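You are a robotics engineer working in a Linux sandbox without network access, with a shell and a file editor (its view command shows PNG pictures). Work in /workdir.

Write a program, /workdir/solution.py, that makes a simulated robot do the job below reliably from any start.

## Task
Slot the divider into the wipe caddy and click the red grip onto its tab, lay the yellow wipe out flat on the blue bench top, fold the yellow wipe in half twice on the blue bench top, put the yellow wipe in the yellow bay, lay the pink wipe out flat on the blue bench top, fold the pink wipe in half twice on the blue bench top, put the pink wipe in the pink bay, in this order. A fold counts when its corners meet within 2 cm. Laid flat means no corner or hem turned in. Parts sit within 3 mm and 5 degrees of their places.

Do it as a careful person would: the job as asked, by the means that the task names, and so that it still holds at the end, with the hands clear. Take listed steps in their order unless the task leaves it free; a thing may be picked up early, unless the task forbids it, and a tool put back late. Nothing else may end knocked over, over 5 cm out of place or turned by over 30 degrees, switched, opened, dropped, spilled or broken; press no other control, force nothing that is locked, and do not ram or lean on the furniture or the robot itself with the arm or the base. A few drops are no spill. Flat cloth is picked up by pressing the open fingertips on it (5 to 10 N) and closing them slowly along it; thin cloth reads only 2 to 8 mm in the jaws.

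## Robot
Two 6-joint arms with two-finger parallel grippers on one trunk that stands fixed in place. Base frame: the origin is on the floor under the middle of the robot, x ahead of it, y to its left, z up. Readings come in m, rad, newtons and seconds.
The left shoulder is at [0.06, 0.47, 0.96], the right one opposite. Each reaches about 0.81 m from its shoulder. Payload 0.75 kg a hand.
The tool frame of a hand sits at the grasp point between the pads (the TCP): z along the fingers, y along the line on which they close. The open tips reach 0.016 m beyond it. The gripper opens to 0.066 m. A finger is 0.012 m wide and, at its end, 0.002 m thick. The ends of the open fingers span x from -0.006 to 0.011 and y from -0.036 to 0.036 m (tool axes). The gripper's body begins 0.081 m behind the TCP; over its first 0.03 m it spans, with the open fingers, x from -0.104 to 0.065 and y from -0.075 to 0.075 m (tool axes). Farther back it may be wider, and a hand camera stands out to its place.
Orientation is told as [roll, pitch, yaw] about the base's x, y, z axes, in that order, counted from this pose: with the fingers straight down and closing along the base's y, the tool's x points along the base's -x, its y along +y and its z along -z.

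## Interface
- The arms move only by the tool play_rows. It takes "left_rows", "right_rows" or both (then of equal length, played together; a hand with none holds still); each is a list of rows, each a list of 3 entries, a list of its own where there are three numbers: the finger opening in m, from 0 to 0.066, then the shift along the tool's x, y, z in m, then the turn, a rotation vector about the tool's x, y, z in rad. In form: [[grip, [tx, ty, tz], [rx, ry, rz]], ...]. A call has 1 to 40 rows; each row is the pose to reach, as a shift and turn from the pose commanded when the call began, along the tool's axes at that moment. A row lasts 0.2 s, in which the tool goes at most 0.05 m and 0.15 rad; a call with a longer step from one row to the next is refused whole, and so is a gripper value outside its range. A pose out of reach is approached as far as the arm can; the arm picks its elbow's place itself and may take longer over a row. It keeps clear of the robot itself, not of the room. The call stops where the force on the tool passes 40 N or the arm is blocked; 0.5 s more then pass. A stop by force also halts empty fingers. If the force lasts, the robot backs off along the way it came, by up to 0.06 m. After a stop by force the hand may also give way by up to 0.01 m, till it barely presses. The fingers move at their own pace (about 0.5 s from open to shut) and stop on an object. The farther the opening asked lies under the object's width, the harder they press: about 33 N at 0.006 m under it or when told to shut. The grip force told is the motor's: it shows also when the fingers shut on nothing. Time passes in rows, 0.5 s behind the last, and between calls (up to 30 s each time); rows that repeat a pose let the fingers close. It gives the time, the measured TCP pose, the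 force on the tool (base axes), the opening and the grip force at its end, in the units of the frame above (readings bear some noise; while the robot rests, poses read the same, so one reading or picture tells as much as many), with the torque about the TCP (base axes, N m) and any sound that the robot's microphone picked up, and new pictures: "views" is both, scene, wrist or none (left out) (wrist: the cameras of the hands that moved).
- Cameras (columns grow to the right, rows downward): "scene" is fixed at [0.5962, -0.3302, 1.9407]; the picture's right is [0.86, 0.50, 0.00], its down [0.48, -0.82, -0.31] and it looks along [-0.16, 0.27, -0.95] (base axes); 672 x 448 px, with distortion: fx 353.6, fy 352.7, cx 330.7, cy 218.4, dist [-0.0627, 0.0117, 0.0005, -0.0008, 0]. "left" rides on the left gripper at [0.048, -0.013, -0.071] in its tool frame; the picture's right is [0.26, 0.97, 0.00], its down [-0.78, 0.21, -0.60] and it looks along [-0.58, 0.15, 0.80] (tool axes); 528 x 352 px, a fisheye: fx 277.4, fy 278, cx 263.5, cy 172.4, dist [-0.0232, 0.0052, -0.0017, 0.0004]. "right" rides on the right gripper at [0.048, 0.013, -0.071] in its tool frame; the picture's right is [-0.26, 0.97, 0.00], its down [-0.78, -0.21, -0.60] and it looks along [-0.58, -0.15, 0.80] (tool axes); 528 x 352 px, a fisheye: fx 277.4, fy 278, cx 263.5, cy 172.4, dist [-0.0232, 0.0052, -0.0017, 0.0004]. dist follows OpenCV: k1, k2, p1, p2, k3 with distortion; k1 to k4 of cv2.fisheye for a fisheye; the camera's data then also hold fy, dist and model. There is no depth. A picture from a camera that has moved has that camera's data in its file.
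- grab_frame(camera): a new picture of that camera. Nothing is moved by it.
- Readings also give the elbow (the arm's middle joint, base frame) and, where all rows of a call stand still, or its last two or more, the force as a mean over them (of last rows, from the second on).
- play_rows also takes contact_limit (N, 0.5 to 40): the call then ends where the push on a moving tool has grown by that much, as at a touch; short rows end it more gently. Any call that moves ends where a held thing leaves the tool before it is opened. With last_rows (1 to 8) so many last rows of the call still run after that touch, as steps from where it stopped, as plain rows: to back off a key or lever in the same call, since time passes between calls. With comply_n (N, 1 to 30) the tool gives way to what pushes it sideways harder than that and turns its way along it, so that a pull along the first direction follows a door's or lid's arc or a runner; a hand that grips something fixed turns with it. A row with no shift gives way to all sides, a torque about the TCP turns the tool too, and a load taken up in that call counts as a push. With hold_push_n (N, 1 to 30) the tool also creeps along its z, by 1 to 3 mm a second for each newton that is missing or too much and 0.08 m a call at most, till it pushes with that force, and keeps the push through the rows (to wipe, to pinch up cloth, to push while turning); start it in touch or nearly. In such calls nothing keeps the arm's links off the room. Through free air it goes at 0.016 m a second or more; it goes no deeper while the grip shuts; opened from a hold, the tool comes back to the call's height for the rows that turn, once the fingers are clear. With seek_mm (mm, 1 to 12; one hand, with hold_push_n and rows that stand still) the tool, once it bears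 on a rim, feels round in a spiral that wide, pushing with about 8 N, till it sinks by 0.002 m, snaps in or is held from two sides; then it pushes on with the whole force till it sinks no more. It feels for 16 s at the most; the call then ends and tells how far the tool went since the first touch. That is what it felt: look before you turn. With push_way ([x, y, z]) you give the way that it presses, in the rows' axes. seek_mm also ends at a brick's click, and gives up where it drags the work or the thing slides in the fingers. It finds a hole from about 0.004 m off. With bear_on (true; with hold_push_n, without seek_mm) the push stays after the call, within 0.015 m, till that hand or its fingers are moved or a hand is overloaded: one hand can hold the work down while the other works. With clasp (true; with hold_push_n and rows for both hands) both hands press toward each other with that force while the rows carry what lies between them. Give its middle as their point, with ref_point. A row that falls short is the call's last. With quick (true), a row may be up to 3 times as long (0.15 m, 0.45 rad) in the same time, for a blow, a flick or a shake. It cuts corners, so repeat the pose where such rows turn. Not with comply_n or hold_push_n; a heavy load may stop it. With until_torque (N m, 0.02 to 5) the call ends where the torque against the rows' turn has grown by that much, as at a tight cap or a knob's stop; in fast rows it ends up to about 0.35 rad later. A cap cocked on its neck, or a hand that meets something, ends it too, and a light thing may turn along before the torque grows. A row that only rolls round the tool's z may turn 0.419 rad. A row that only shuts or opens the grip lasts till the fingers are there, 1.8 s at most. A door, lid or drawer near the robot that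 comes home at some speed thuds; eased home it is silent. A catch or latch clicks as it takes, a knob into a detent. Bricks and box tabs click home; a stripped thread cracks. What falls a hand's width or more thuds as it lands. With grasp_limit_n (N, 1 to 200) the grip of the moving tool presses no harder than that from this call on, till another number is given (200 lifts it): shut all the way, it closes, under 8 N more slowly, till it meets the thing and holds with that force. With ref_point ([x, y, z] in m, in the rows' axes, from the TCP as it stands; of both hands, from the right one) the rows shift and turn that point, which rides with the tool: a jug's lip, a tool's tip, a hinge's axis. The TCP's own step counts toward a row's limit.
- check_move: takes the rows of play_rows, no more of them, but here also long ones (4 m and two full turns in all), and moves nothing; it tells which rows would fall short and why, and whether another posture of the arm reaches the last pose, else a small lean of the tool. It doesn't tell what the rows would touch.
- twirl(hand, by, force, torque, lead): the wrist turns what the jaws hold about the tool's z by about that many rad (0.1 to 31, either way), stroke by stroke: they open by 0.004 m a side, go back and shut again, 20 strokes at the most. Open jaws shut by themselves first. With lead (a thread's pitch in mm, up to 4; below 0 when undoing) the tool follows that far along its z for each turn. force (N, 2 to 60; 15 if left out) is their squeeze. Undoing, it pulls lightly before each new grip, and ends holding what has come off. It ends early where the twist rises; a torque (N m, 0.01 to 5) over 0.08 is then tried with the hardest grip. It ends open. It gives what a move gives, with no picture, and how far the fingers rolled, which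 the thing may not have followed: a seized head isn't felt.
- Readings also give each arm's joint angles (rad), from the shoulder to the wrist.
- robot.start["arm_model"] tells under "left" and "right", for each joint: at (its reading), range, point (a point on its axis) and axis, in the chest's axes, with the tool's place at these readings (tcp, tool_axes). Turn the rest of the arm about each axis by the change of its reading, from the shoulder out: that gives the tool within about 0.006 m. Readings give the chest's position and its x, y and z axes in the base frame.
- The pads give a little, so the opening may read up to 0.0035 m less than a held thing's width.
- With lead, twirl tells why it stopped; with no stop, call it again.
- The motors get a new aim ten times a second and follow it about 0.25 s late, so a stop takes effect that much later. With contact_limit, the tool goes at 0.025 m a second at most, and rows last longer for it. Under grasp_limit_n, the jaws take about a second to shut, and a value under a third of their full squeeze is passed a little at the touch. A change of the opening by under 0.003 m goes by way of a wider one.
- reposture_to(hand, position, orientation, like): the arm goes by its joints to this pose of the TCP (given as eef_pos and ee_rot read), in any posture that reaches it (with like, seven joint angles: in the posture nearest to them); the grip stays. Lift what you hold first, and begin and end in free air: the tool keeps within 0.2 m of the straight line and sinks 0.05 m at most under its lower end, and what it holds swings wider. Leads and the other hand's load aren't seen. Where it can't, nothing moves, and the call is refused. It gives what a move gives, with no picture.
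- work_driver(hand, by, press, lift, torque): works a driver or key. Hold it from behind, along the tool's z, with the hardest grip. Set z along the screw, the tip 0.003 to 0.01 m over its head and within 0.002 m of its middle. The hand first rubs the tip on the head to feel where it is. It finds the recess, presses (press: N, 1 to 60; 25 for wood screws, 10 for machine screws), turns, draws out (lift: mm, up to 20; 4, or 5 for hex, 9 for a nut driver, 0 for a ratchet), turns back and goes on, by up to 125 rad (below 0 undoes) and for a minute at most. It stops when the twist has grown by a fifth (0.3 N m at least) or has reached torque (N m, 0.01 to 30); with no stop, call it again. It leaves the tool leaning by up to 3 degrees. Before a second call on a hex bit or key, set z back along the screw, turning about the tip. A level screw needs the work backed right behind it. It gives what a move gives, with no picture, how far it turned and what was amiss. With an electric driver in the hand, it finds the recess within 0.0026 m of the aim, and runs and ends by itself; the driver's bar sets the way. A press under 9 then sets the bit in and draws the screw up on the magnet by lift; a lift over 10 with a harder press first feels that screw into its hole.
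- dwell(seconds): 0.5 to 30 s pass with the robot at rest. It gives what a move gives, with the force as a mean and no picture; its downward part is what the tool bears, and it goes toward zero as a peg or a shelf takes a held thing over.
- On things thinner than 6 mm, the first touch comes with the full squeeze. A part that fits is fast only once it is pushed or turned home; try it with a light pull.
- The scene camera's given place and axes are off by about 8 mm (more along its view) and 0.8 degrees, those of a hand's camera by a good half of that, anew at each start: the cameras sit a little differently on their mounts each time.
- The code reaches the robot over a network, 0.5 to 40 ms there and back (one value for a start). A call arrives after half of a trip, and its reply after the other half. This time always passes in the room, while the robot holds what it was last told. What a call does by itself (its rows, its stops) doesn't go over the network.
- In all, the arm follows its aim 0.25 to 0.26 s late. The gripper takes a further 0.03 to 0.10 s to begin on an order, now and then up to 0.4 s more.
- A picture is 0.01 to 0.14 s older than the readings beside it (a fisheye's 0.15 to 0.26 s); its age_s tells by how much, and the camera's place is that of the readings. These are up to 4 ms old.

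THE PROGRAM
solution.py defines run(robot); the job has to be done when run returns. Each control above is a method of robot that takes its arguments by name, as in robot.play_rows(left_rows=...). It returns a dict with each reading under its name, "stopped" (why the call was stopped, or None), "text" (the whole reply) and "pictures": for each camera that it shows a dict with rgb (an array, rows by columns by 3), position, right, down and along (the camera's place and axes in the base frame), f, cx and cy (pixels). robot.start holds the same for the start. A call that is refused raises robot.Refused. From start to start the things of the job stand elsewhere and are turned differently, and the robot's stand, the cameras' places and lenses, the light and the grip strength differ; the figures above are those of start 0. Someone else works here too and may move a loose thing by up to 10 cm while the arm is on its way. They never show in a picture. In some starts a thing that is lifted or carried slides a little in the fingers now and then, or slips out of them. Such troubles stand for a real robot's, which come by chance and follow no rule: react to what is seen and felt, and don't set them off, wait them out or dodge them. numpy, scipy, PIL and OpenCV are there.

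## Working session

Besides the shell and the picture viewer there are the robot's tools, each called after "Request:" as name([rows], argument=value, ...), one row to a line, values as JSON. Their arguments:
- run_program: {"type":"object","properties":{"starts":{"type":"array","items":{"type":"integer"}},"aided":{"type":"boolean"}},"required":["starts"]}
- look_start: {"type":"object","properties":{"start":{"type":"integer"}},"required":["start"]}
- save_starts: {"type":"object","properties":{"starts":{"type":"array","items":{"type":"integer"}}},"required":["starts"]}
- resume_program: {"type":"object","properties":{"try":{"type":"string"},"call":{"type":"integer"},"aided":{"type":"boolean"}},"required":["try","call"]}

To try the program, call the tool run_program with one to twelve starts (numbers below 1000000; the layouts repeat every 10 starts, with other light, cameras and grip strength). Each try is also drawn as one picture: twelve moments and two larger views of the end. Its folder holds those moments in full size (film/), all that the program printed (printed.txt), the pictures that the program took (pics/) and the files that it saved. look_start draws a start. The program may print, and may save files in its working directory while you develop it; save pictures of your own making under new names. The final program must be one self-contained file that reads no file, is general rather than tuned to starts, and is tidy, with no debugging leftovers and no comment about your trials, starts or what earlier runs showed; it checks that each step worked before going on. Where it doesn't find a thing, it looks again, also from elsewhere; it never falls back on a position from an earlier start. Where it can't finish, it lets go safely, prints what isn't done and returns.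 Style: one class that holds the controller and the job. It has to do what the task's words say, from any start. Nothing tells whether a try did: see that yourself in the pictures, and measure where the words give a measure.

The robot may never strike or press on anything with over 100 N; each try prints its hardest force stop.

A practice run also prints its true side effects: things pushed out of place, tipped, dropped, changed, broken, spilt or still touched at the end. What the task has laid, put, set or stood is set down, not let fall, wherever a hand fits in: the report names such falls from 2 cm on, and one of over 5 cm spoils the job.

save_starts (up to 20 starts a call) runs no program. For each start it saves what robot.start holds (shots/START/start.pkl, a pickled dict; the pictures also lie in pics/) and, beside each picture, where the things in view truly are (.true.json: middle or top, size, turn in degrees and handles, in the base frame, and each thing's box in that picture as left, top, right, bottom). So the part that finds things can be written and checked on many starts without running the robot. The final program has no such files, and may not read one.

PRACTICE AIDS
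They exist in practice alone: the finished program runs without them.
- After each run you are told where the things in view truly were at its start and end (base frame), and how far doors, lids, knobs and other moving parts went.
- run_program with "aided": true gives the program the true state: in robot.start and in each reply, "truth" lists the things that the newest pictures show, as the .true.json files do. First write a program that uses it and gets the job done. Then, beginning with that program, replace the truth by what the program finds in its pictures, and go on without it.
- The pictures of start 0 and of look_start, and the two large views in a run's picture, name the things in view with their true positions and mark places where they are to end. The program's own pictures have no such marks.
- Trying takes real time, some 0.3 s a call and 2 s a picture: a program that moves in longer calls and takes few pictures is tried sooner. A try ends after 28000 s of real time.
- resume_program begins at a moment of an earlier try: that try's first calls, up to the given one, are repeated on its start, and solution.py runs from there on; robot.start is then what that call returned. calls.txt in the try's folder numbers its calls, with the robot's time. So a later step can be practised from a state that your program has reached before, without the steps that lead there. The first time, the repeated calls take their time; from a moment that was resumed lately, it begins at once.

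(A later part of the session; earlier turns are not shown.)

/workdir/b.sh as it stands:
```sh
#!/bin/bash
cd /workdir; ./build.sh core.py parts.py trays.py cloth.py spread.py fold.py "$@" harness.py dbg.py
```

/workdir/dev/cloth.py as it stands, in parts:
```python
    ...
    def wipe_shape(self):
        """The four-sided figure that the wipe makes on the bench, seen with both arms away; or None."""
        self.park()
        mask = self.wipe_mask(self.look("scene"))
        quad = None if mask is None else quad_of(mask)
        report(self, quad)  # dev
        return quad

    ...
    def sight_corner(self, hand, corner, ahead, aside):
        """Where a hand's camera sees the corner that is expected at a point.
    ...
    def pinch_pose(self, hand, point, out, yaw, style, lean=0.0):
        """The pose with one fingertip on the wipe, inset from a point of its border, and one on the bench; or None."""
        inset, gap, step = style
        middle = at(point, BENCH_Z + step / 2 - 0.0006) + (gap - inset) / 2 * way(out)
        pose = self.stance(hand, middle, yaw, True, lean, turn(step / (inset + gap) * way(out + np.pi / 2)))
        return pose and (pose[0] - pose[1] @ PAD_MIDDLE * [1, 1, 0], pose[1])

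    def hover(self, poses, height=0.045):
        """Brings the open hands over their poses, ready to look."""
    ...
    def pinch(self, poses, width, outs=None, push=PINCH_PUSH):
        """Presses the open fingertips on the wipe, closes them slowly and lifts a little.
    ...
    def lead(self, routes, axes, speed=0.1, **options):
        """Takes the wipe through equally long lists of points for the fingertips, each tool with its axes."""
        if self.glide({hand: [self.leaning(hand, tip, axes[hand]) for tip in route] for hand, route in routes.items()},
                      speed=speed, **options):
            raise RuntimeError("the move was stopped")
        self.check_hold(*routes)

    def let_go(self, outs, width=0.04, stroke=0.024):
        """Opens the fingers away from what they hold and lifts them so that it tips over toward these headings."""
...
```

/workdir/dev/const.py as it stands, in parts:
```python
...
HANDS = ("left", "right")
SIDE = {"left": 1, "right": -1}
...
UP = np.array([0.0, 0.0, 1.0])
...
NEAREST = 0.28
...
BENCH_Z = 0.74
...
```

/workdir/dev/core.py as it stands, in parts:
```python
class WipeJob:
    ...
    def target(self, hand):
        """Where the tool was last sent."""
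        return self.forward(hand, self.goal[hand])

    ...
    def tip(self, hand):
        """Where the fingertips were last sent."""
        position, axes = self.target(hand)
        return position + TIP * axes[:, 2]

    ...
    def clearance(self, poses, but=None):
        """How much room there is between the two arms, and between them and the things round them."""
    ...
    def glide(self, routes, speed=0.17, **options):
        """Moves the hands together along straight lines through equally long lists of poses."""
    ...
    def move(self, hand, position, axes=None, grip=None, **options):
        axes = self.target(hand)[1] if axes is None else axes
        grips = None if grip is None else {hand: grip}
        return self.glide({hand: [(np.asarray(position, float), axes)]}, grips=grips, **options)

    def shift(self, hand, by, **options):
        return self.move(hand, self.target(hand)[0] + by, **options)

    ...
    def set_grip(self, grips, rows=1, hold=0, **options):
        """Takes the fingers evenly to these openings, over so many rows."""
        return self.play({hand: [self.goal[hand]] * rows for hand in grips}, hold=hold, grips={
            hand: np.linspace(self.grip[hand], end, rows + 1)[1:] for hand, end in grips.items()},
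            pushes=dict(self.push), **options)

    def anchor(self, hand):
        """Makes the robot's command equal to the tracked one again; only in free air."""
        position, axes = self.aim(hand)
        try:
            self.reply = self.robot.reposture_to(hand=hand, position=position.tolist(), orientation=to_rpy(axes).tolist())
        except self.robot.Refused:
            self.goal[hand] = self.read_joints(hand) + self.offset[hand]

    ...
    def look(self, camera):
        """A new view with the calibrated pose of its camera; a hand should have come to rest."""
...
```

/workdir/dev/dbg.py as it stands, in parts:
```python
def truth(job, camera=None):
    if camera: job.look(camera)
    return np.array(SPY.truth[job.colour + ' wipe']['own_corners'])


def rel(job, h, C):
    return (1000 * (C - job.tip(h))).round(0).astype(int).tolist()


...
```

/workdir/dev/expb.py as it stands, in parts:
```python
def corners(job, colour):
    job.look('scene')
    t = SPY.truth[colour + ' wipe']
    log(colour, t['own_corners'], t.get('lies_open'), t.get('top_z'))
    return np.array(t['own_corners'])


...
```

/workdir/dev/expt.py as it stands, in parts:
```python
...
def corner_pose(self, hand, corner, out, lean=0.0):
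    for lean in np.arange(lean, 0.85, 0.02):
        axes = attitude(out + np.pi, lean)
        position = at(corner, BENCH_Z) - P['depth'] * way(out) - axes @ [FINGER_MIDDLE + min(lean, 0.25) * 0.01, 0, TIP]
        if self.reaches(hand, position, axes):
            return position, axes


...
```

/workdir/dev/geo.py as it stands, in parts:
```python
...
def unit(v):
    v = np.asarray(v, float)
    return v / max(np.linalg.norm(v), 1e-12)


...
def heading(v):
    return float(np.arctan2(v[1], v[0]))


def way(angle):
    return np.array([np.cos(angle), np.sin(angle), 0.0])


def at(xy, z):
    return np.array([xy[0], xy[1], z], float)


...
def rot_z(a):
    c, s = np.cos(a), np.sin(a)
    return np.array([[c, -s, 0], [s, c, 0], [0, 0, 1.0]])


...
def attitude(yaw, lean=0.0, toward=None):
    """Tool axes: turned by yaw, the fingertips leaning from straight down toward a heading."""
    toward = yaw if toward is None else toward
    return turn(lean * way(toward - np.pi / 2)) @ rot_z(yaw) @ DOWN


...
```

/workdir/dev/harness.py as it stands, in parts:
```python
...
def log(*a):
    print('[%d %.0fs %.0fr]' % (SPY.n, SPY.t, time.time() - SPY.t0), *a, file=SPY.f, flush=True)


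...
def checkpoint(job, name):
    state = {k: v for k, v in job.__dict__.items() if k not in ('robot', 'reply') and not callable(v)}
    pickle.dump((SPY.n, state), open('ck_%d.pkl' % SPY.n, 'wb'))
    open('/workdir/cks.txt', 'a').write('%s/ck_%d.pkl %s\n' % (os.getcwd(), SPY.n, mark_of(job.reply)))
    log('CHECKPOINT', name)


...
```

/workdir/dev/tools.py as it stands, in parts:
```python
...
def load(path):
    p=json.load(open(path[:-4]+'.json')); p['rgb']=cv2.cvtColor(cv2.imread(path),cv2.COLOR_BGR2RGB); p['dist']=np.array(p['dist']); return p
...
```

```bash
cd /workdir; cat >> dev/expt.py <<'EOF'


def fold4(self, quad, lean=0.0, short=0.012, zend=0.014, opening=0.025, spin=1.0):
    across = unit(quad.corners[3] - quad.corners[0])
    ahead = np.cross(across, UP)
    out = heading(-ahead - across); back = heading(-ahead)
    def pose_at(hand, corner):
        if hand == 'right': return corner_pose(self, hand, corner, out, lean)
        return self.pinch_pose(hand, corner - 0.02 * across, back, back - np.pi / 2, (0.025, 0.013, 0.004), 0.45)
    near = {"right": 0, "left": 3}
    poses = {hand: pose_at(hand, quad.corners[near[hand]]) for hand in HANDS}
    log('room', self.clearance(poses))
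    self.hover(poses, 0.035)
    poses = {hand: pose_at(hand, self.sight_corner(hand, quad.corners[near[hand]], -ahead, SIDE[hand] * across)) for hand in HANDS}
    self.pinch({'right': poses['right']}, 0.046, push=5.0)
    self.pinch({'left': poses['left']}, 0.038, {'left': back})
    for h in HANDS: self.look(h)
    log('held', rel(self, 'right', truth(self)))
    def axes(share):
        return {'left': poses['left'][1], 'right': attitude(heading(ahead) + np.pi / 4 - spin * share * np.pi / 2, lean * (1 - share))}
    tips = {hand: self.tip(hand) for hand in HANDS}
    tops = {hand: at(tips[hand], BENCH_Z + 0.125) - (tips[hand][0] - NEAREST) * ahead for hand in HANDS}
    self.lead({hand: [tops[hand]] for hand in HANDS}, axes(0.5), hold=2)
    for h in HANDS: self.look(h)
    log('top', rel(self, 'right', truth(self)), 'room', self.clearance({h: self.target(h) for h in HANDS}))
    inset = {'left': 0.02, 'right': 0.707 * short}
    for share, marks in ((0.9, ((0.135, 0.095), (0.085, 0.063))), (1.0, ((0.044, 0.035), (short * 0.707, zend)))):
        C = truth(self); far = C[np.argsort(C[:, 2])[:2]].mean(0) + 0.002 * (ahead - across)
        goals = {'right': far, 'left': far + 0.145 * across}
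        self.lead({hand: [at(goals[hand], BENCH_Z + z) - SIDE[hand] * inset[hand] * across - d * ahead for d, z in marks] for hand in HANDS}, axes(share), speed=0.08, hold=2)
        for h in HANDS: self.look(h)
        log('at', rel(self, 'right', truth(self)), 'room', self.clearance({h: self.target(h) for h in HANDS}))
    self.let_go({'left': heading(ahead)})
    self.set_grip({'right': opening}, rows=3, hold=2); self.look('right')
    self.shift('right', 0.06 * UP, speed=0.08)
    for hand in HANDS: self.anchor(hand); self.look(hand)
    return self.wipe_shape()
EOF
echo "fold4(job, job.wipe_shape())" > cmd.txt; ./b.sh expt.py; cat lg.sh dev/multi.py; ls runs | tail -3
```

```text
#!/bin/bash
for r in "$@"; do echo "== $r"; sed 's/np.int64//g; s/np.float64//g; s/array//g; s/  */ /g' /workdir/runs/$r/log.txt | grep -v "${V:-zzzz}" | cut -c1-${W:-200}; done
import sys; sys.path.insert(0,'/workdir/dev')
from show import *
# multi.py cols scale cam first[-last] runs... ; rows = runs
cols,scale,cam=int(sys.argv[1]),float(sys.argv[2]),sys.argv[3]
a,b=(sys.argv[4].split('-')+['99999'])[:2]
ims=[]
for run in sys.argv[5:]:
    for f in sorted(glob.glob('/workdir/runs/%s/dbg/*.pkl'%run),key=lambda f:int(f.split('/')[-1].split('_')[0])):
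        n,c=f.split('/')[-1][:-4].split('_',1)
        if c not in cam.split(',') or not int(a)<=int(n)<=int(b): continue
        v=D(f); im=bgr(v).copy()
        if os.environ.get('T'):
            for col in os.environ['T'].split(','):
                t=v.d['truth'].get(col+' wipe')
                for k,p in enumerate(t['own_corners']): cv2.circle(im,tuple(np.int32(project(v,np.array(p))).tolist()),6,[(0,0,255),(0,255,0),(255,0,0),(255,255,255)][k],1)
        if os.environ.get('C'):
            x0,x1,y0,y1=map(int,os.environ['C'].split(',')); im=im[y0:y1,x0:x1].copy()
        if os.environ.get('F'): im=im[::-1,::-1].copy()
        text(im,run.split('start')[1]+':'+n); ims.append(im)
mont(ims,cols,'/workdir/v/m.png',scale)
073_start1
074_start1
075_start1
```

Request:
resume_program(try="066_start1", call=133, aided=true)

```text
start 1: the program ran to its end; ended at 295 s after 36 calls; force stops 0; side effects: wp pink tub was pushed out of place; picture: runs/076_start1/film.png
truly, at the start (base frame, m): divider middle [0.543, -0.45, 0.779], turned 6.0 degrees; red grip middle [0.417, -0.503, 0.751], turned -1.0 degrees; yellow wipe middle [0.339, 0.402, 0.763], its own corners [[0.313, 0.513, 0.745], [0.333, 0.418, 0.745], [0.443, 0.306, 0.77], [0.256, 0.418, 0.745]], 28% lying open; blue bench top top [0.51, 0.05, 0.74], turned -90.0 degrees; yellow bay top [0.355, -0.25, 0.744], turned -90.0 degrees; pink wipe middle [0.567, 0.41, 0.758], its own corners [[0.59, 0.487, 0.741], [0.525, 0.414, 0.741], [0.534, 0.272, 0.744], [0.682, 0.458, 0.741]], 32% lying open; pink bay top [0.555, -0.25, 0.744], turned -90.0 degrees; wipe caddy middle [0.455, -0.25, 0.76], turned -90.0 degrees; white wash tray middle [0.343, 0.409, 0.752], turned -81.0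 degrees; black wash tray middle [0.498, 0.059, 0.752], turned -142.0 degrees
truly, at the end (base frame, m): divider middle [0.543, -0.45, 0.779], turned 6.0 degrees; red grip middle [0.417, -0.503, 0.751], turned -1.0 degrees; yellow wipe middle [0.481, -0.024, 0.744], its own corners [[0.527, -0.082, 0.742], [0.577, -0.099, 0.744], [0.569, -0.09, 0.745], [0.528, -0.079, 0.741]], 30% lying open; blue bench top top [0.51, 0.05, 0.74], turned -90.0 degrees; yellow bay top [0.355, -0.25, 0.744], turned -90.0 degrees; pink wipe middle [0.567, 0.41, 0.758], its own corners [[0.59, 0.487, 0.741], [0.525, 0.414, 0.741], [0.534, 0.272, 0.744], [0.682, 0.458, 0.741]], 32% lying open; pink bay top [0.555, -0.25, 0.744], turned -90.0 degrees; white wash tray middle [0.343, 0.409, 0.752], turned -81.0 degrees; divider rest middle [0.543, -0.45, 0.752], turned 6.0 degrees
```

```bash
cd /workdir; R=$(ls runs | tail -1); V='CHECK\|trays' W=220 ./lg.sh $R; F=1 python3 dev/multi.py 4 0.8 right,left 134-300 $R
```

```text
== 076_start1
[0 249s 0r] resumed ['/workdir/runs/066_start1/ck_133.pkl'] ((9.999999999998899e-05), '/workdir/runs/066_start1/ck_133.pkl')
[134 249s 1r] STATE yellow [[589, -53, 9], [301, -68, 5], [300, -68, 1], [593, -50, 4]] open 0.51 top 11 sides [7, 288, 4, 294] xy 294 3d 294
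[134 249s 1r] QUAD ([[302, -71], [596, -59], [584, 86], [297, 74]], 'sides', [295, 145, 287, 145], 'gaps', [4, 8, 3, 2], 'bends', [2, 1, 2, 1])
[134 249s 1r] room 0.018073658561606504
[138 257s 8r] corner left 2 6 truth (2, [5, -147, 1])
[139 257s 9r] corner right 1 -1 truth (1, [0, 1, 5])
[140 259s 10r] down {'right': ([-0.5, -2.0, 0.6], (0.0))}
[143 268s 40r] pinched [0.0037]
[144 270s 43r] down {'left': ([0.5, 0.6, 1.8], (0.46))}
[147 274s 54r] pinched [0.0018]
[149 274s 56r] held [[264, 4, -6], [-8, -9, 10], [-9, -7, 6], [268, 7, -11]]
[152 276s 66r] top [[215, -15, -116], [-10, 4, 15], [-9, 6, 10], [219, -13, -121]] room 0.005673443654568025
[155 279s 77r] at [[87, -4, -54], [-13, 11, 16], [-12, 13, 11], [90, -1, -60]] room 0.025814478843764727
[158 281s 87r] at [[24, -6, -7], [-12, 10, 16], [-13, 15, 10], [26, -4, -12]] room 0.030231993729936443
[169 295s 110r] STATE yellow [[527, -82, 2], [577, -99, 4], [569, -90, 5], [528, -79, 1]] open 0.3 top 19 sides [3, 53, 12, 43] xy 53 3d 53
[169 295s 110r] QUAD ([[412, -98], [578, -98], [578, 40], [401, 61]], 'sides', [166, 138, 178, 159], 'gaps', [4, 1, 7, 13], 'bends', [1, 2, 10, 1])
```

View /workdir/v/m.png

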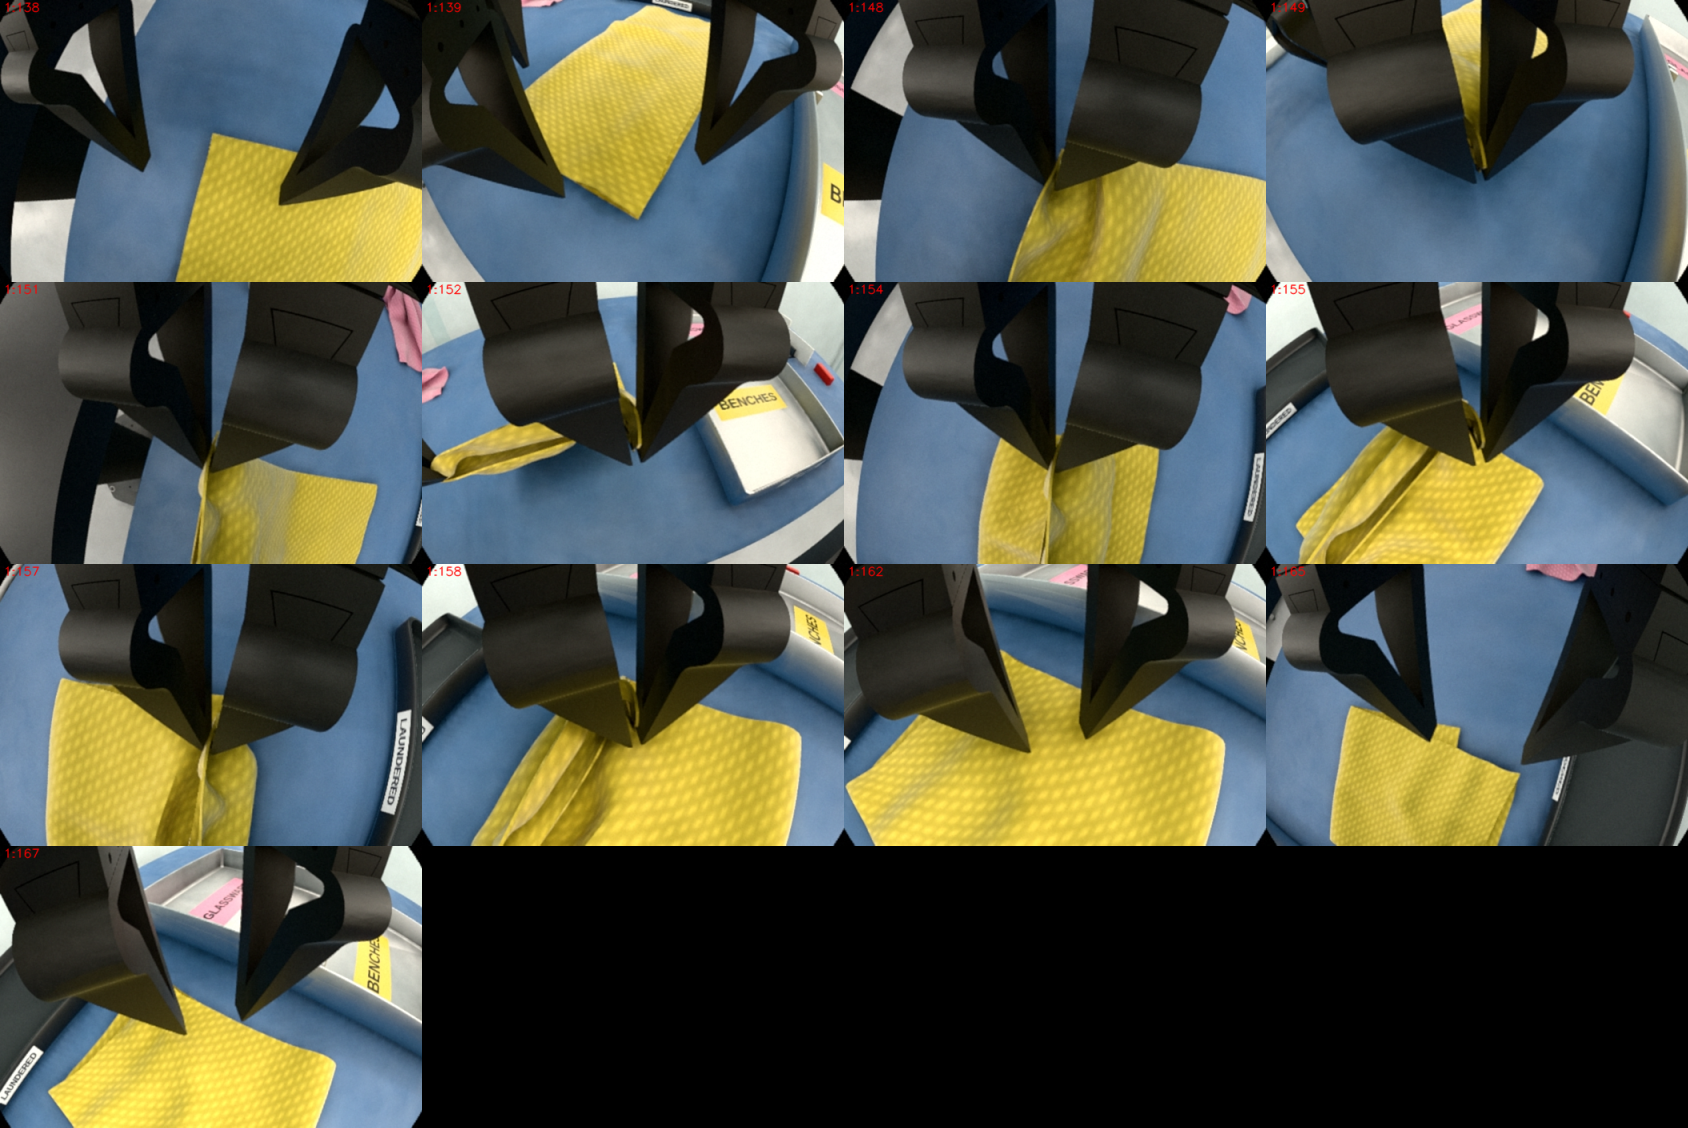

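```bash
cd /workdir; cat > dev/trk.py <<'EOF'
import sys,glob,pickle,numpy as np
np.set_printoptions(suppress=True,linewidth=200)
run=sys.argv[1]; a=int(sys.argv[2]); col=(sys.argv+['yellow'])[3]
for f in sorted(glob.glob('/workdir/runs/%s/dbg/*.pkl'%run),key=lambda f:int(f.split('/')[-1].split('_')[0])):
    n=int(f.split('/')[-1].split('_')[0])
    if n<a: continue
    d=pickle.load(open(f,'rb')); t=d['truth'].get(col+' wipe')
    mm=lambda p:(1000*(np.array(p)-[0,0,0.74])).round().astype(int).tolist()
    print(f.split('/')[-1][:-4],'L',mm(d['pose']['left'][0]+0.016*d['pose']['left'][1][:,2]),'R',mm(d['pose']['right'][0]+0.016*d['pose']['right'][1][:,2]),mm(t['own_corners']),'mid',mm(t['centre']),t['lies_open'])
print(t)
EOF
python3 dev/trk.py 076_start1 134; python3 dev/multi.py 3 1.0 right 152-167 076_start1
```

```text
134_scene L [249, 549, 288] R [250, -550, 287] [[589, -53, 9], [301, -68, 5], [300, -68, 1], [593, -50, 4]] mid [444, 8, 3] 0.51
138_left L [303, 53, 35] R [312, -58, 33] [[589, -53, 9], [301, -68, 5], [300, -68, 1], [593, -50, 4]] mid [444, 8, 3] 0.51
139_right L [303, 53, 35] R [312, -58, 33] [[589, -53, 9], [301, -68, 5], [300, -68, 1], [593, -50, 4]] mid [444, 8, 3] 0.51
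148_left L [324, 57, 14] R [311, -59, 10] [[577, -53, 9], [305, -66, 25], [304, -64, 21], [581, -50, 4]] mid [435, 6, 6] 0.45
149_right L [324, 57, 14] R [311, -59, 10] [[577, -53, 9], [305, -66, 25], [304, -64, 21], [581, -50, 4]] mid [435, 6, 6] 0.45
151_left L [280, 56, 125] R [279, -54, 124] [[495, -73, 9], [270, -54, 140], [270, -52, 135], [499, -71, 4]] mid [371, -8, 49] 0.36
152_right L [280, 56, 125] R [279, -54, 124] [[495, -73, 9], [270, -54, 140], [271, -52, 135], [499, -71, 4]] mid [371, -8, 49] 0.36
154_left L [409, 44, 64] R [408, -62, 62] [[501, -72, 9], [401, -57, 79], [402, -56, 74], [504, -69, 3]] mid [424, -17, 23] 0.23
155_right L [409, 44, 64] R [408, -62, 62] [[501, -72, 9], [401, -57, 79], [402, -55, 74], [504, -69, 3]] mid [424, -17, 23] 0.23
157_left L [488, 47, 15] R [489, -56, 12] [[520, -70, 7], [484, -54, 30], [483, -49, 24], [522, -68, 2]] mid [463, -16, 7] 0.22
158_right L [488, 47, 15] R [489, -56, 12] [[520, -70, 7], [484, -54, 30], [483, -49, 24], [522, -68, 2]] mid [463, -16, 7] 0.22
162_right L [535, 56, 95] R [495, -64, 12] [[527, -82, 2], [577, -99, 4], [569, -90, 5], [528, -79, 1]] mid [481, -24, 4] 0.3
165_left L [536, 56, 95] R [494, -65, 64] [[527, -82, 2], [577, -99, 4], [569, -90, 5], [528, -79, 1]] mid [481, -24, 4] 0.3
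167_right L [536, 56, 96] R [494, -65, 64] [[527, -82, 2], [577, -99, 4], [569, -90, 5], [528, -79, 1]] mid [481, -24, 4] 0.3
169_scene L [249, 551, 286] R [250, -549, 288] [[527, -82, 2], [577, -99, 4], [569, -90, 5], [528, -79, 1]] mid [481, -24, 4] 0.3
{'name': 'yellow wipe', 'centre': [0.481, -0.024, 0.744], 'corners': [[0.577, -0.099, 0.744], [0.575, 0.038, 0.754], [0.402, 0.052, 0.752], [0.412, -0.095, 0.741]], 'top_z': 0.759, 'own_corners': [[0.527, -0.082, 0.742], [0.577, -0.099, 0.744], [0.569, -0.09, 0.745], [0.528, -0.079, 0.741]], 'lies_open': 0.3}
```

View /workdir/v/m.png

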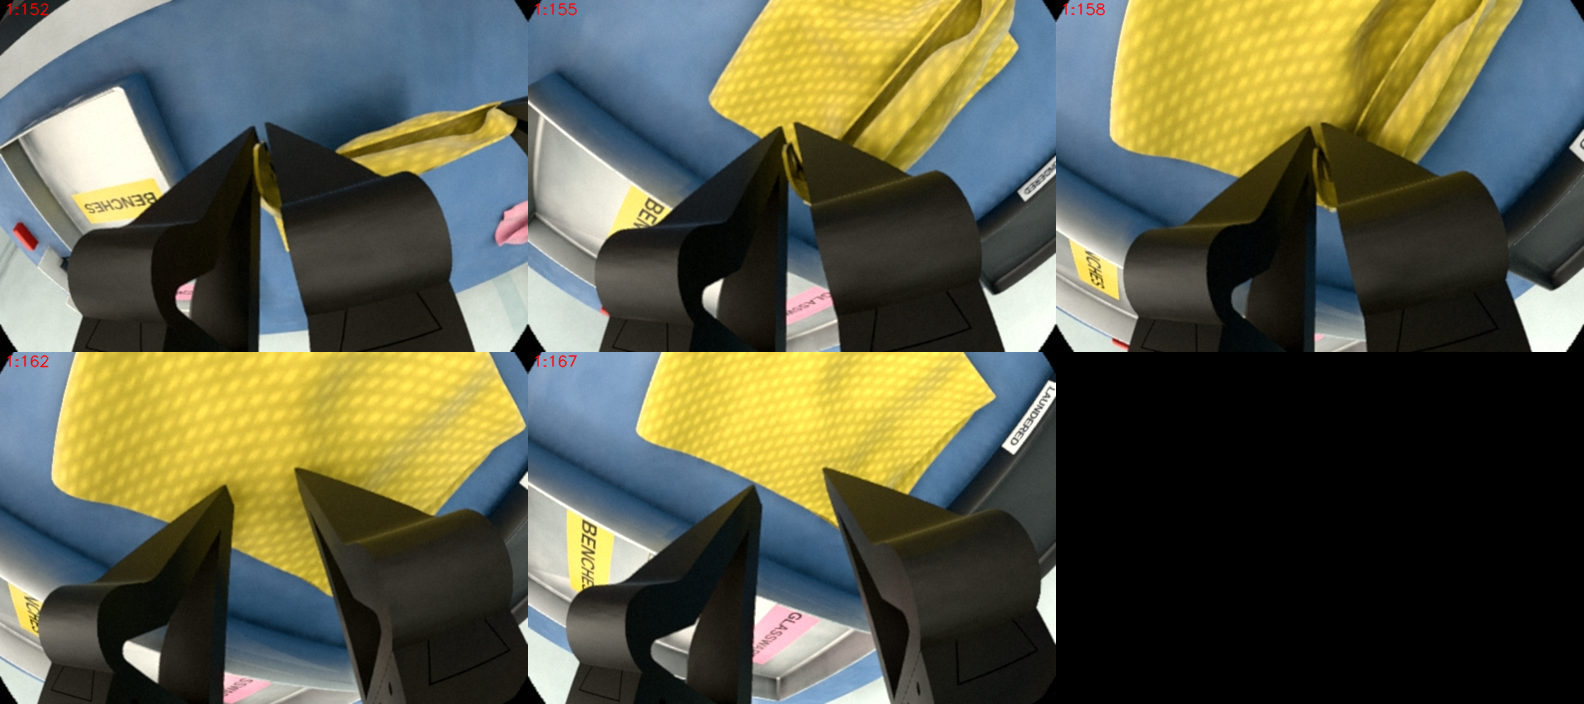

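```bash
cd /workdir; echo "fold4(job, job.wipe_shape(), spin=-1.0)" > cmd.txt; ./b.sh expt.py
```

```text
(no output)
```

Request:
resume_program(try="066_start1", call=133, aided=true)

```text
start 1: the program ran to its end; ended at 292 s after 36 calls; force stops 0; side effects: wp pink tub was pushed out of place; picture: runs/077_start1/film.png
truly, at the start (base frame, m): divider middle [0.543, -0.45, 0.779], turned 6.0 degrees; red grip middle [0.417, -0.503, 0.751], turned -1.0 degrees; yellow wipe middle [0.339, 0.402, 0.763], its own corners [[0.313, 0.513, 0.745], [0.333, 0.418, 0.745], [0.443, 0.306, 0.77], [0.256, 0.418, 0.745]], 28% lying open; blue bench top top [0.51, 0.05, 0.74], turned -90.0 degrees; yellow bay top [0.355, -0.25, 0.744], turned -90.0 degrees; pink wipe middle [0.567, 0.41, 0.758], its own corners [[0.59, 0.487, 0.741], [0.525, 0.414, 0.741], [0.534, 0.272, 0.744], [0.682, 0.458, 0.741]], 32% lying open; pink bay top [0.555, -0.25, 0.744], turned -90.0 degrees; wipe caddy middle [0.455, -0.25, 0.76], turned -90.0 degrees; white wash tray middle [0.343, 0.409, 0.752], turned -81.0 degrees; black wash tray middle [0.498, 0.059, 0.752], turned -142.0 degrees
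truly, at the end (base frame, m): divider middle [0.543, -0.45, 0.779], turned 6.0 degrees; red grip middle [0.417, -0.503, 0.751], turned -1.0 degrees; yellow wipe middle [0.433, 0.002, 0.746], its own corners [[0.501, -0.058, 0.747], [0.478, -0.046, 0.774], [0.475, -0.055, 0.781], [0.503, -0.056, 0.742]], 24% lying open; blue bench top top [0.51, 0.05, 0.74], turned -90.0 degrees; yellow bay top [0.355, -0.25, 0.744], turned -90.0 degrees; pink wipe middle [0.567, 0.41, 0.758], its own corners [[0.59, 0.487, 0.741], [0.525, 0.414, 0.741], [0.534, 0.272, 0.744], [0.682, 0.458, 0.741]], 32% lying open; pink bay top [0.555, -0.25, 0.744], turned -90.0 degrees; white wash tray middle [0.343, 0.409, 0.752], turned -81.0 degrees; divider rest middle [0.543, -0.45, 0.752], turned 6.0 degrees
```

```bash
cd /workdir; R=$(ls runs | tail -1); V='CHECK\|trays' W=220 ./lg.sh $R | grep -i 'room\|stop\|STATE\|QUAD'; python3 dev/trk.py $R 148 | head -n -1; F=1 python3 dev/multi.py 4 0.7 right,left 150-300 $R
```

```text
[134 249s 1r] STATE yellow [[589, -53, 9], [301, -68, 5], [300, -68, 1], [593, -50, 4]] open 0.51 top 11 sides [7, 288, 4, 294] xy 294 3d 294
[134 249s 1r] QUAD ([[302, -71], [596, -59], [584, 86], [297, 74]], 'sides', [295, 145, 287, 145], 'gaps', [4, 8, 3, 2], 'bends', [2, 1, 2, 1])
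[134 249s 1r] room 0.018073658561606504
[152 272s 83r] top [[206, -4, -116], [15, -15, 0], [14, -18, 4], [209, -2, -122]] room -0.024276774441747875
[155 275s 104r] at [[82, -4, -54], [4, -5, 2], [6, -8, 6], [85, -3, -60]] room 0.0010684212623705142
[158 277s 119r] at [[18, -6, -7], [4, -3, 1], [6, -6, 6], [21, -3, -13]] room 0.015258292228472123
[169 292s 153r] STATE yellow [[501, -58, 7], [478, -46, 34], [475, -55, 41], [503, -56, 2]] open 0.24 top 41 sides [6, 37, 12, 48] xy 28 3d 48
[169 292s 153r] QUAD ([[375, -79], [502, -61], [496, 84], [353, 66]], 'sides', [128, 145, 144, 146], 'gaps', [3, 2, 12, 5], 'bends', [1, 2, 1, 2])
148_left L [325, 58, 14] R [311, -59, 10] [[581, -56, 10], [304, -65, 13], [301, -66, 18], [584, -54, 4]] mid [438, 5, 5] 0.45
149_right L [325, 58, 14] R [311, -59, 10] [[581, -56, 10], [304, -65, 13], [301, -66, 18], [584, -54, 4]] mid [438, 5, 5] 0.45
151_left L [271, 55, 122] R [295, -65, 122] [[486, -62, 9], [295, -73, 125], [294, -76, 129], [489, -60, 3]] mid [361, 0, 45] 0.36
152_right L [271, 55, 122] R [295, -65, 122] [[486, -62, 9], [295, -73, 125], [294, -76, 129], [489, -60, 3]] mid [361, 0, 46] 0.36
154_left L [399, 58, 62] R [404, -56, 61] [[486, -61, 9], [408, -62, 65], [410, -65, 69], [489, -60, 3]] mid [395, 1, 20] 0.27
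155_right L [399, 58, 62] R [404, -56, 61] [[486, -61, 9], [408, -62, 65], [410, -65, 69], [489, -60, 3]] mid [395, 1, 20] 0.27
157_left L [474, 59, 14] R [479, -53, 12] [[499, -60, 7], [485, -57, 15], [487, -60, 20], [502, -57, 1]] mid [432, 0, 7] 0.24
158_right L [474, 59, 14] R [479, -53, 12] [[499, -60, 7], [485, -57, 15], [487, -60, 20], [502, -57, 1]] mid [432, 0, 7] 0.24
162_right L [521, 66, 98] R [480, -53, 12] [[501, -58, 8], [478, -50, 28], [474, -57, 39], [503, -56, 2]] mid [433, 2, 6] 0.24
165_left L [522, 65, 99] R [479, -56, 64] [[501, -58, 7], [478, -46, 34], [475, -55, 41], [503, -56, 2]] mid [433, 2, 6] 0.24
167_right L [522, 65, 99] R [479, -55, 65] [[501, -58, 7], [478, -46, 34], [475, -55, 41], [503, -56, 2]] mid [433, 2, 6] 0.24
169_scene L [249, 551, 286] R [250, -549, 287] [[501, -58, 7], [478, -46, 34], [475, -55, 41], [503, -56, 2]] mid [433, 2, 6] 0.24
```

View /workdir/v/m.png

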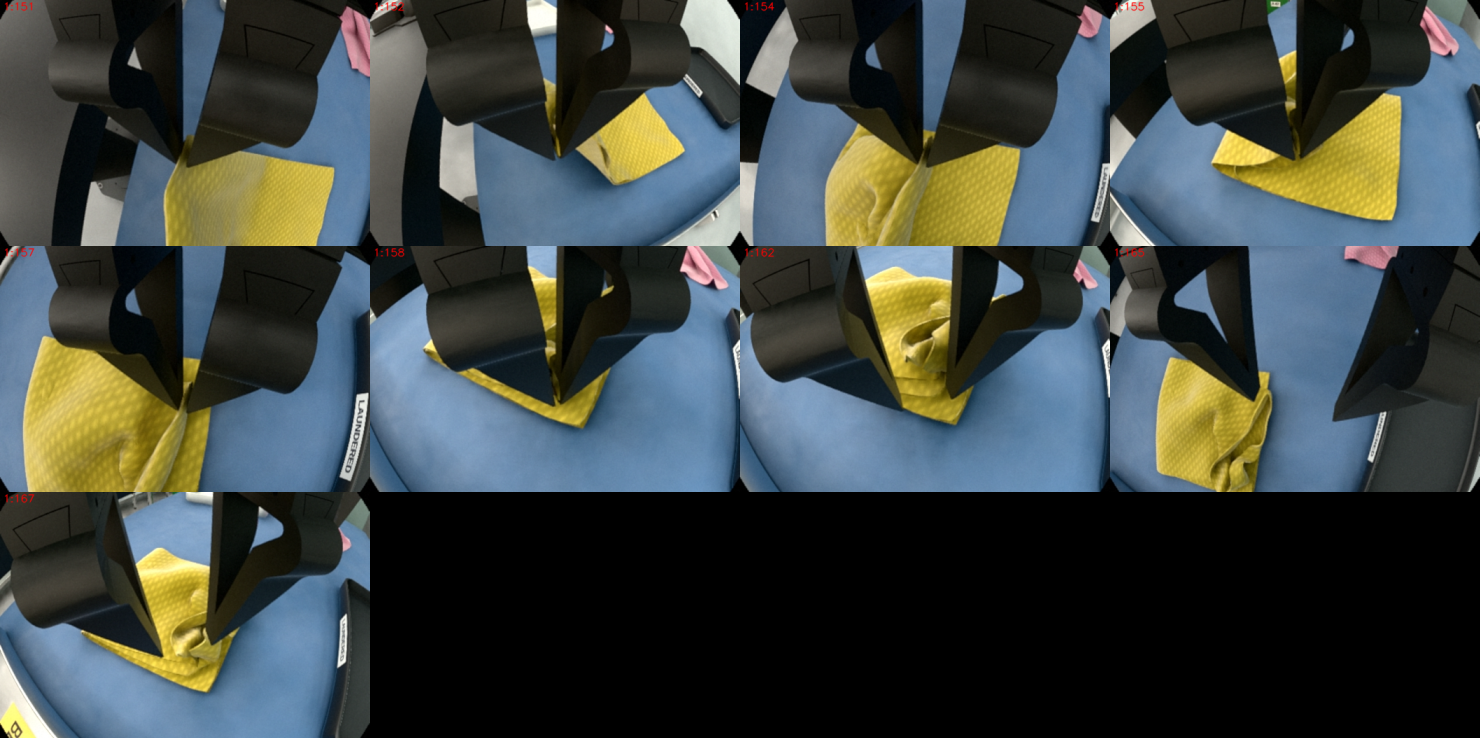

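```bash
cd /workdir; cat >> dev/expt.py <<'EOF'


def curl(self, corner, out, lift=0.02, inward=0.012, hand='right'):
    pose = corner_pose(self, hand, corner, out)
    self.pinch({hand: pose}, 0.046, push=5.0)
    self.move(hand, pose[0] + lift * UP - inward * way(out), speed=0.06, hold=1)
    log('curling', rel(self, hand, truth(self, hand)))
    self.set_grip({hand: 0.03}, rows=2, hold=1)
    self.move(hand, pose[0] + 0.05 * UP, speed=0.08)


def fold5(self, quad, lift=0.02, inward=0.0, aside=0.01, style=(0.03, 0.014, 0.004), lean=0.3, stop=False):
    across = unit(quad.corners[3] - quad.corners[0])
    ahead = np.cross(across, UP)
    out = heading(-ahead - across); back = heading(-ahead)
    self.hover({'right': corner_pose(self, 'right', quad.corners[0], out)}, 0.035)
    corner = self.sight_corner('right', quad.corners[0], -ahead, -across)
    curl(self, corner, out, lift, inward)
    asides = {'left': 0.02, 'right': aside}
    def pose_at(hand, corner):
        return self.pinch_pose(hand, corner - SIDE[hand] * asides[hand] * across, back, back - SIDE[hand] * np.pi / 2, style, lean)
    poses = {'left': pose_at('left', quad.corners[3]), 'right': pose_at('right', corner)}
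    log('room', self.clearance(poses))
    self.hover(poses, 0.04)
    C = truth(self, 'right'); log('curled', (1000 * (C - corner)).round().astype(int).tolist())
    poses['left'] = pose_at('left', self.sight_corner('left', quad.corners[3], -ahead, across))
    self.pinch(poses, style[0] + style[1], dict.fromkeys(HANDS, back))
    for h in HANDS: self.look(h)
    log('held', rel(self, 'right', truth(self)))
    axes = {hand: poses[hand][1] for hand in HANDS}
    tips = {hand: self.tip(hand) for hand in HANDS}
    tops = {hand: at(tips[hand], BENCH_Z + 0.125) for hand in HANDS}
    self.lead({hand: [tops[hand]] for hand in HANDS}, axes, hold=2)
    for h in HANDS: self.look(h)
    log('top', rel(self, 'right', truth(self)), 'room', self.clearance({h: self.target(h) for h in HANDS}))
    if stop: return
    for marks in (((0.135, 0.10), (0.085, 0.072)), ((0.044, 0.045), (0.008, 0.024))):
        C = truth(self); far = C[np.argsort(C[:, 2])[:2]].mean(0) + 0.002 * (ahead - across)
        goals = {'right': far, 'left': far + 0.145 * across}
        self.lead({hand: [at(goals[hand], BENCH_Z + z) - SIDE[hand] * asides[hand] * across - d * ahead for d, z in marks] for hand in HANDS}, axes, speed=0.08, hold=2)
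        for h in HANDS: self.look(h)
        log('at', rel(self, 'right', truth(self)), 'room', self.clearance({h: self.target(h) for h in HANDS}))
    self.let_go(dict.fromkeys(HANDS, heading(ahead)), 0.03, 0.015)
    for hand in HANDS: self.anchor(hand); self.look(hand)
    return self.wipe_shape()
EOF
echo "fold5(job, job.wipe_shape())" > cmd.txt; ./b.sh expt.py
cat > last.sh <<'EOF'
#!/bin/bash
# last.sh first cols scale cams
cd /workdir; R=$(ls runs | tail -1); V='CHECK\|trays' W=220 ./lg.sh $R | tail -n +3; [ -n "$K" ] && python3 dev/trk.py $R $K | head -n -1; F=1 python3 dev/multi.py ${2:-4} ${3:-0.7} ${4:-right,left} ${1:-0}-9999 $R
EOF
chmod +x last.sh
```

```text
(no output)
```

Request:
resume_program(try="066_start1", call=133, aided=true)

```text
start 1: the program ran to its end; ended at 302 s after 40 calls; force stops 0; side effects: wp pink tub was pushed out of place; picture: runs/078_start1/film.png
truly, at the start (base frame, m): divider middle [0.543, -0.45, 0.779], turned 6.0 degrees; red grip middle [0.417, -0.503, 0.751], turned -1.0 degrees; yellow wipe middle [0.339, 0.402, 0.763], its own corners [[0.313, 0.513, 0.745], [0.333, 0.418, 0.745], [0.443, 0.306, 0.77], [0.256, 0.418, 0.745]], 28% lying open; blue bench top top [0.51, 0.05, 0.74], turned -90.0 degrees; yellow bay top [0.355, -0.25, 0.744], turned -90.0 degrees; pink wipe middle [0.567, 0.41, 0.758], its own corners [[0.59, 0.487, 0.741], [0.525, 0.414, 0.741], [0.534, 0.272, 0.744], [0.682, 0.458, 0.741]], 32% lying open; pink bay top [0.555, -0.25, 0.744], turned -90.0 degrees; wipe caddy middle [0.455, -0.25, 0.76], turned -90.0 degrees; white wash tray middle [0.343, 0.409, 0.752], turned -81.0 degrees; black wash tray middle [0.498, 0.059, 0.752], turned -142.0 degrees
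truly, at the end (base frame, m): divider middle [0.543, -0.45, 0.779], turned 6.0 degrees; red grip middle [0.417, -0.503, 0.751], turned -1.0 degrees; yellow wipe middle [0.485, 0.004, 0.746], its own corners [[0.546, -0.065, 0.743], [0.566, -0.071, 0.75], [0.459, -0.01, 0.75], [0.548, -0.063, 0.741]], 27% lying open; blue bench top top [0.51, 0.05, 0.74], turned -90.0 degrees; yellow bay top [0.355, -0.25, 0.744], turned -90.0 degrees; pink wipe middle [0.567, 0.41, 0.758], its own corners [[0.59, 0.487, 0.741], [0.525, 0.414, 0.741], [0.534, 0.272, 0.744], [0.682, 0.458, 0.741]], 32% lying open; pink bay top [0.555, -0.25, 0.744], turned -90.0 degrees; white wash tray middle [0.343, 0.409, 0.752], turned -81.0 degrees; divider rest middle [0.543, -0.45, 0.752], turned 6.0 degrees
```

```bash
cd /workdir; ./last.sh 140 4 0.7 right
```

```text
[134 249s 1r] STATE yellow [[589, -53, 9], [301, -68, 5], [300, -68, 1], [593, -50, 4]] open 0.51 top 11 sides [7, 288, 4, 294] xy 294 3d 294
[134 249s 1r] QUAD ([[302, -71], [596, -59], [584, 86], [297, 74]], 'sides', [295, 145, 287, 145], 'gaps', [4, 8, 3, 2], 'bends', [2, 1, 2, 1])
[137 257s 9r] corner right 1 -1 truth (1, [0, 1, 5])
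[138 258s 11r] down {'right': ([-1.0, -0.9, 0.5], (0.0))}
[141 268s 40r] pinched [0.003]
[143 269s 44r] curling [[267, 0, -10], [-7, -6, -1], [-10, -7, 3], [272, 3, -16]]
[145 271s 50r] room 0.018974384656143345
[149 279s 57r] curled [[279, 12, 8], [-5, -1, 9], [-3, -2, 7], [284, 15, 2]]
[150 279s 58r] corner left 12 -3 truth (1, [10, -140, 11])
[151 280s 61r] down {'left': ([-0.2, 1.8, 1.2], (0.31)), 'right': ([-1.2, -1.8, 1.9], (0.31))}
[154 284s 80r] pinched [0.0023, 0.0092]
[156 284s 82r] held [[235, -1, -6], [-8, -14, 8], [-7, -10, 7], [239, 1, -12]]
[159 287s 92r] top [[208, -7, -116], [-7, -13, 9], [1, -2, 7], [211, -5, -122]] room 0.020453578721064694
[162 290s 105r] at [[82, -6, -63], [-7, -14, 10], [-53, 45, -58], [85, -4, -69]] room 0.026446816659039807
[165 292s 115r] at [[6, -10, -14], [-8, -13, 9], [-79, 46, -12], [9, -8, -21]] room 0.026446816659039737
[173 302s 132r] STATE yellow [[546, -65, 3], [566, -71, 10], [459, -10, 10], [548, -63, 1]] open 0.27 top 28 sides [3, 22, 123, 104] xy 123 3d 123
[173 302s 132r] QUAD ([[414, -68], [567, -72], [568, 75], [417, 78]], 'sides', [153, 147, 152, 146], 'gaps', [3, 3, 11, 3], 'bends', [1, 1, 1, 1])
```

View /workdir/v/m.png

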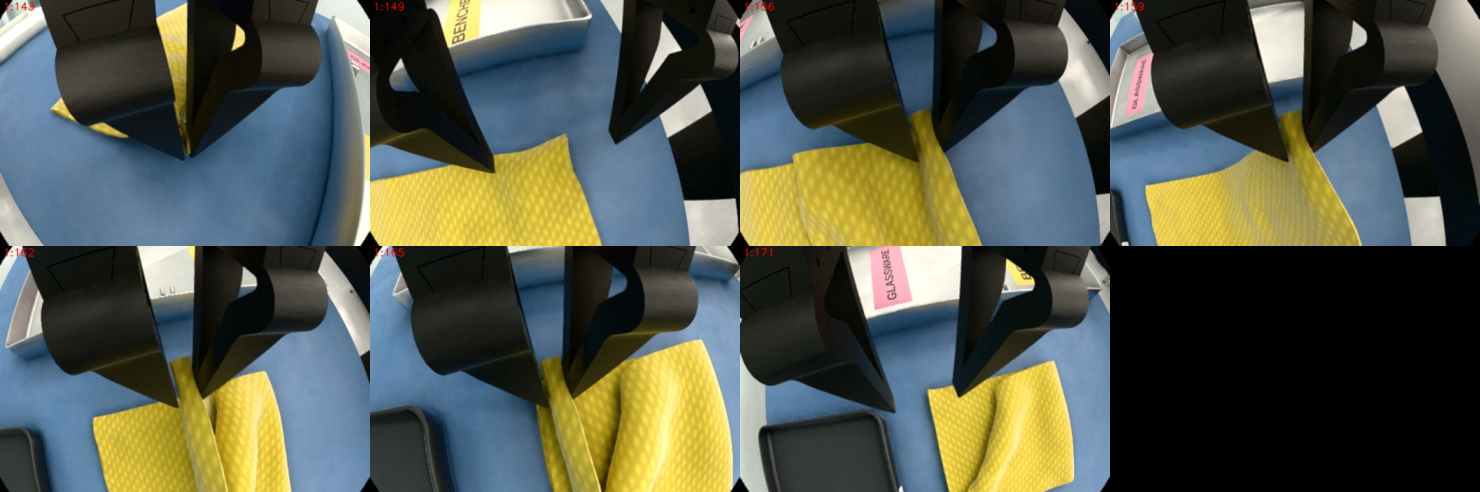

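```bash
cd /workdir; cat >> dev/expt.py <<'EOF'


def foldB(self, quad, lean=0.0, out_run=((0.285, 0.315), (0.295, 0.285), (0.385, 0.25), (0.50, 0.15)), back_run=(((0.11, 0.105), (0.07, 0.068)), ((0.035, 0.035), (0.0, 0.012))), left='edge'):
    across = unit(quad.corners[3] - quad.corners[0])
    ahead = np.cross(across, UP)
    out = heading(-ahead - across); back = heading(-ahead)
    def pose_at(hand, corner):
        if hand == 'right': return corner_pose(self, hand, corner, out, lean)
        if left == 'squeeze': return corner_pose(self, hand, corner, heading(across - ahead), 0.45)
        return self.pinch_pose(hand, corner - 0.02 * across, back, back - np.pi / 2, (0.025, 0.013, 0.004), 0.45)
    near = {"right": 0, "left": 3}
    poses = {hand: pose_at(hand, quad.corners[near[hand]]) for hand in HANDS}
    log('room', self.clearance(poses))
    self.hover(poses, 0.035)
    poses = {hand: pose_at(hand, self.sight_corner(hand, quad.corners[near[hand]], -ahead, SIDE[hand] * across)) for hand in HANDS}
    if left == 'squeeze':
        self.pinch(poses, 0.046, push=5.0)
    else:
        self.pinch({'right': poses['right']}, 0.046, push=5.0)
        self.pinch({'left': poses['left']}, 0.038, {'left': back})
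    for h in HANDS: self.look(h)
    log('held', rel(self, 'right', truth(self)))
    axes = {hand: rot_z(-heading(ahead)) @ poses[hand][1] for hand in HANDS}
    width = (self.tip('left') - self.tip('right')) @ across
    y = (self.tip('left') + self.tip('right'))[1] / 2
    def marks(run): return {hand: [np.array([x, y + SIDE[hand] * width / 2, BENCH_Z + z]) for x, z in run] for hand in HANDS}
    self.lead(marks(((0.33, 0.2), out_run[0])), axes, hold=4)
    for h in HANDS: self.look(h)
    log('hang', rel(self, 'right', truth(self)), 'room', self.clearance({h: self.target(h) for h in HANDS}))
    checkpoint(self, 'hang')
    self.lead(marks(out_run[1:]), axes, hold=2)
    for h in HANDS: self.look(h)
    log('out', rel(self, 'right', truth(self)), 'room', self.clearance({h: self.target(h) for h in HANDS}))
    for run in back_run:
        C = truth(self); free = C[np.argsort(C[:, 2])[:2]].mean(0)
        self.lead({hand: [at(free, BENCH_Z + z) + [0.007 + d, 0.007 + width * (hand == 'left'), 0] for d, z in run] for hand in HANDS}, axes, speed=0.08, hold=2)
        for h in HANDS: self.look(h)
        log('at', rel(self, 'right', truth(self)), 'room', self.clearance({h: self.target(h) for h in HANDS}))
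    if left == 'edge': self.let_go({'left': np.pi}, 0.02, 0.012)
    self.set_grip(dict.fromkeys(HANDS, 0.03), rows=3, hold=1)
    self.glide({h: [(self.target(h)[0] + 0.06 * UP, self.target(h)[1])] for h in HANDS}, speed=0.08)
    for hand in HANDS: self.anchor(hand); self.look(hand)
    return self.wipe_shape()
EOF
echo "foldB(job, job.wipe_shape())" > cmd.txt; ./b.sh expt.py
```

```text
(no output)
```

Request:
resume_program(try="066_start1", call=133, aided=true)

```text
start 1: the program ran to its end; ended at 302 s after 38 calls; force stops 0; side effects: wp pink tub was pushed out of place; picture: runs/079_start1/film.png
truly, at the start (base frame, m): divider middle [0.543, -0.45, 0.779], turned 6.0 degrees; red grip middle [0.417, -0.503, 0.751], turned -1.0 degrees; yellow wipe middle [0.339, 0.402, 0.763], its own corners [[0.313, 0.513, 0.745], [0.333, 0.418, 0.745], [0.443, 0.306, 0.77], [0.256, 0.418, 0.745]], 28% lying open; blue bench top top [0.51, 0.05, 0.74], turned -90.0 degrees; yellow bay top [0.355, -0.25, 0.744], turned -90.0 degrees; pink wipe middle [0.567, 0.41, 0.758], its own corners [[0.59, 0.487, 0.741], [0.525, 0.414, 0.741], [0.534, 0.272, 0.744], [0.682, 0.458, 0.741]], 32% lying open; pink bay top [0.555, -0.25, 0.744], turned -90.0 degrees; wipe caddy middle [0.455, -0.25, 0.76], turned -90.0 degrees; white wash tray middle [0.343, 0.409, 0.752], turned -81.0 degrees; black wash tray middle [0.498, 0.059, 0.752], turned -142.0 degrees
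truly, at the end (base frame, m): divider middle [0.543, -0.45, 0.779], turned 6.0 degrees; red grip middle [0.417, -0.503, 0.751], turned -1.0 degrees; yellow wipe middle [0.463, -0.01, 0.746], its own corners [[0.41, -0.071, 0.741], [0.407, -0.074, 0.768], [0.413, -0.07, 0.76], [0.373, -0.062, 0.741]], 27% lying open; blue bench top top [0.51, 0.05, 0.74], turned -90.0 degrees; yellow bay top [0.355, -0.25, 0.744], turned -90.0 degrees; pink wipe middle [0.567, 0.41, 0.758], its own corners [[0.59, 0.487, 0.741], [0.525, 0.414, 0.741], [0.534, 0.272, 0.744], [0.682, 0.458, 0.741]], 32% lying open; pink bay top [0.555, -0.25, 0.744], turned -90.0 degrees; white wash tray middle [0.343, 0.409, 0.752], turned -81.0 degrees; divider rest middle [0.543, -0.45, 0.752], turned 6.0 degrees
```

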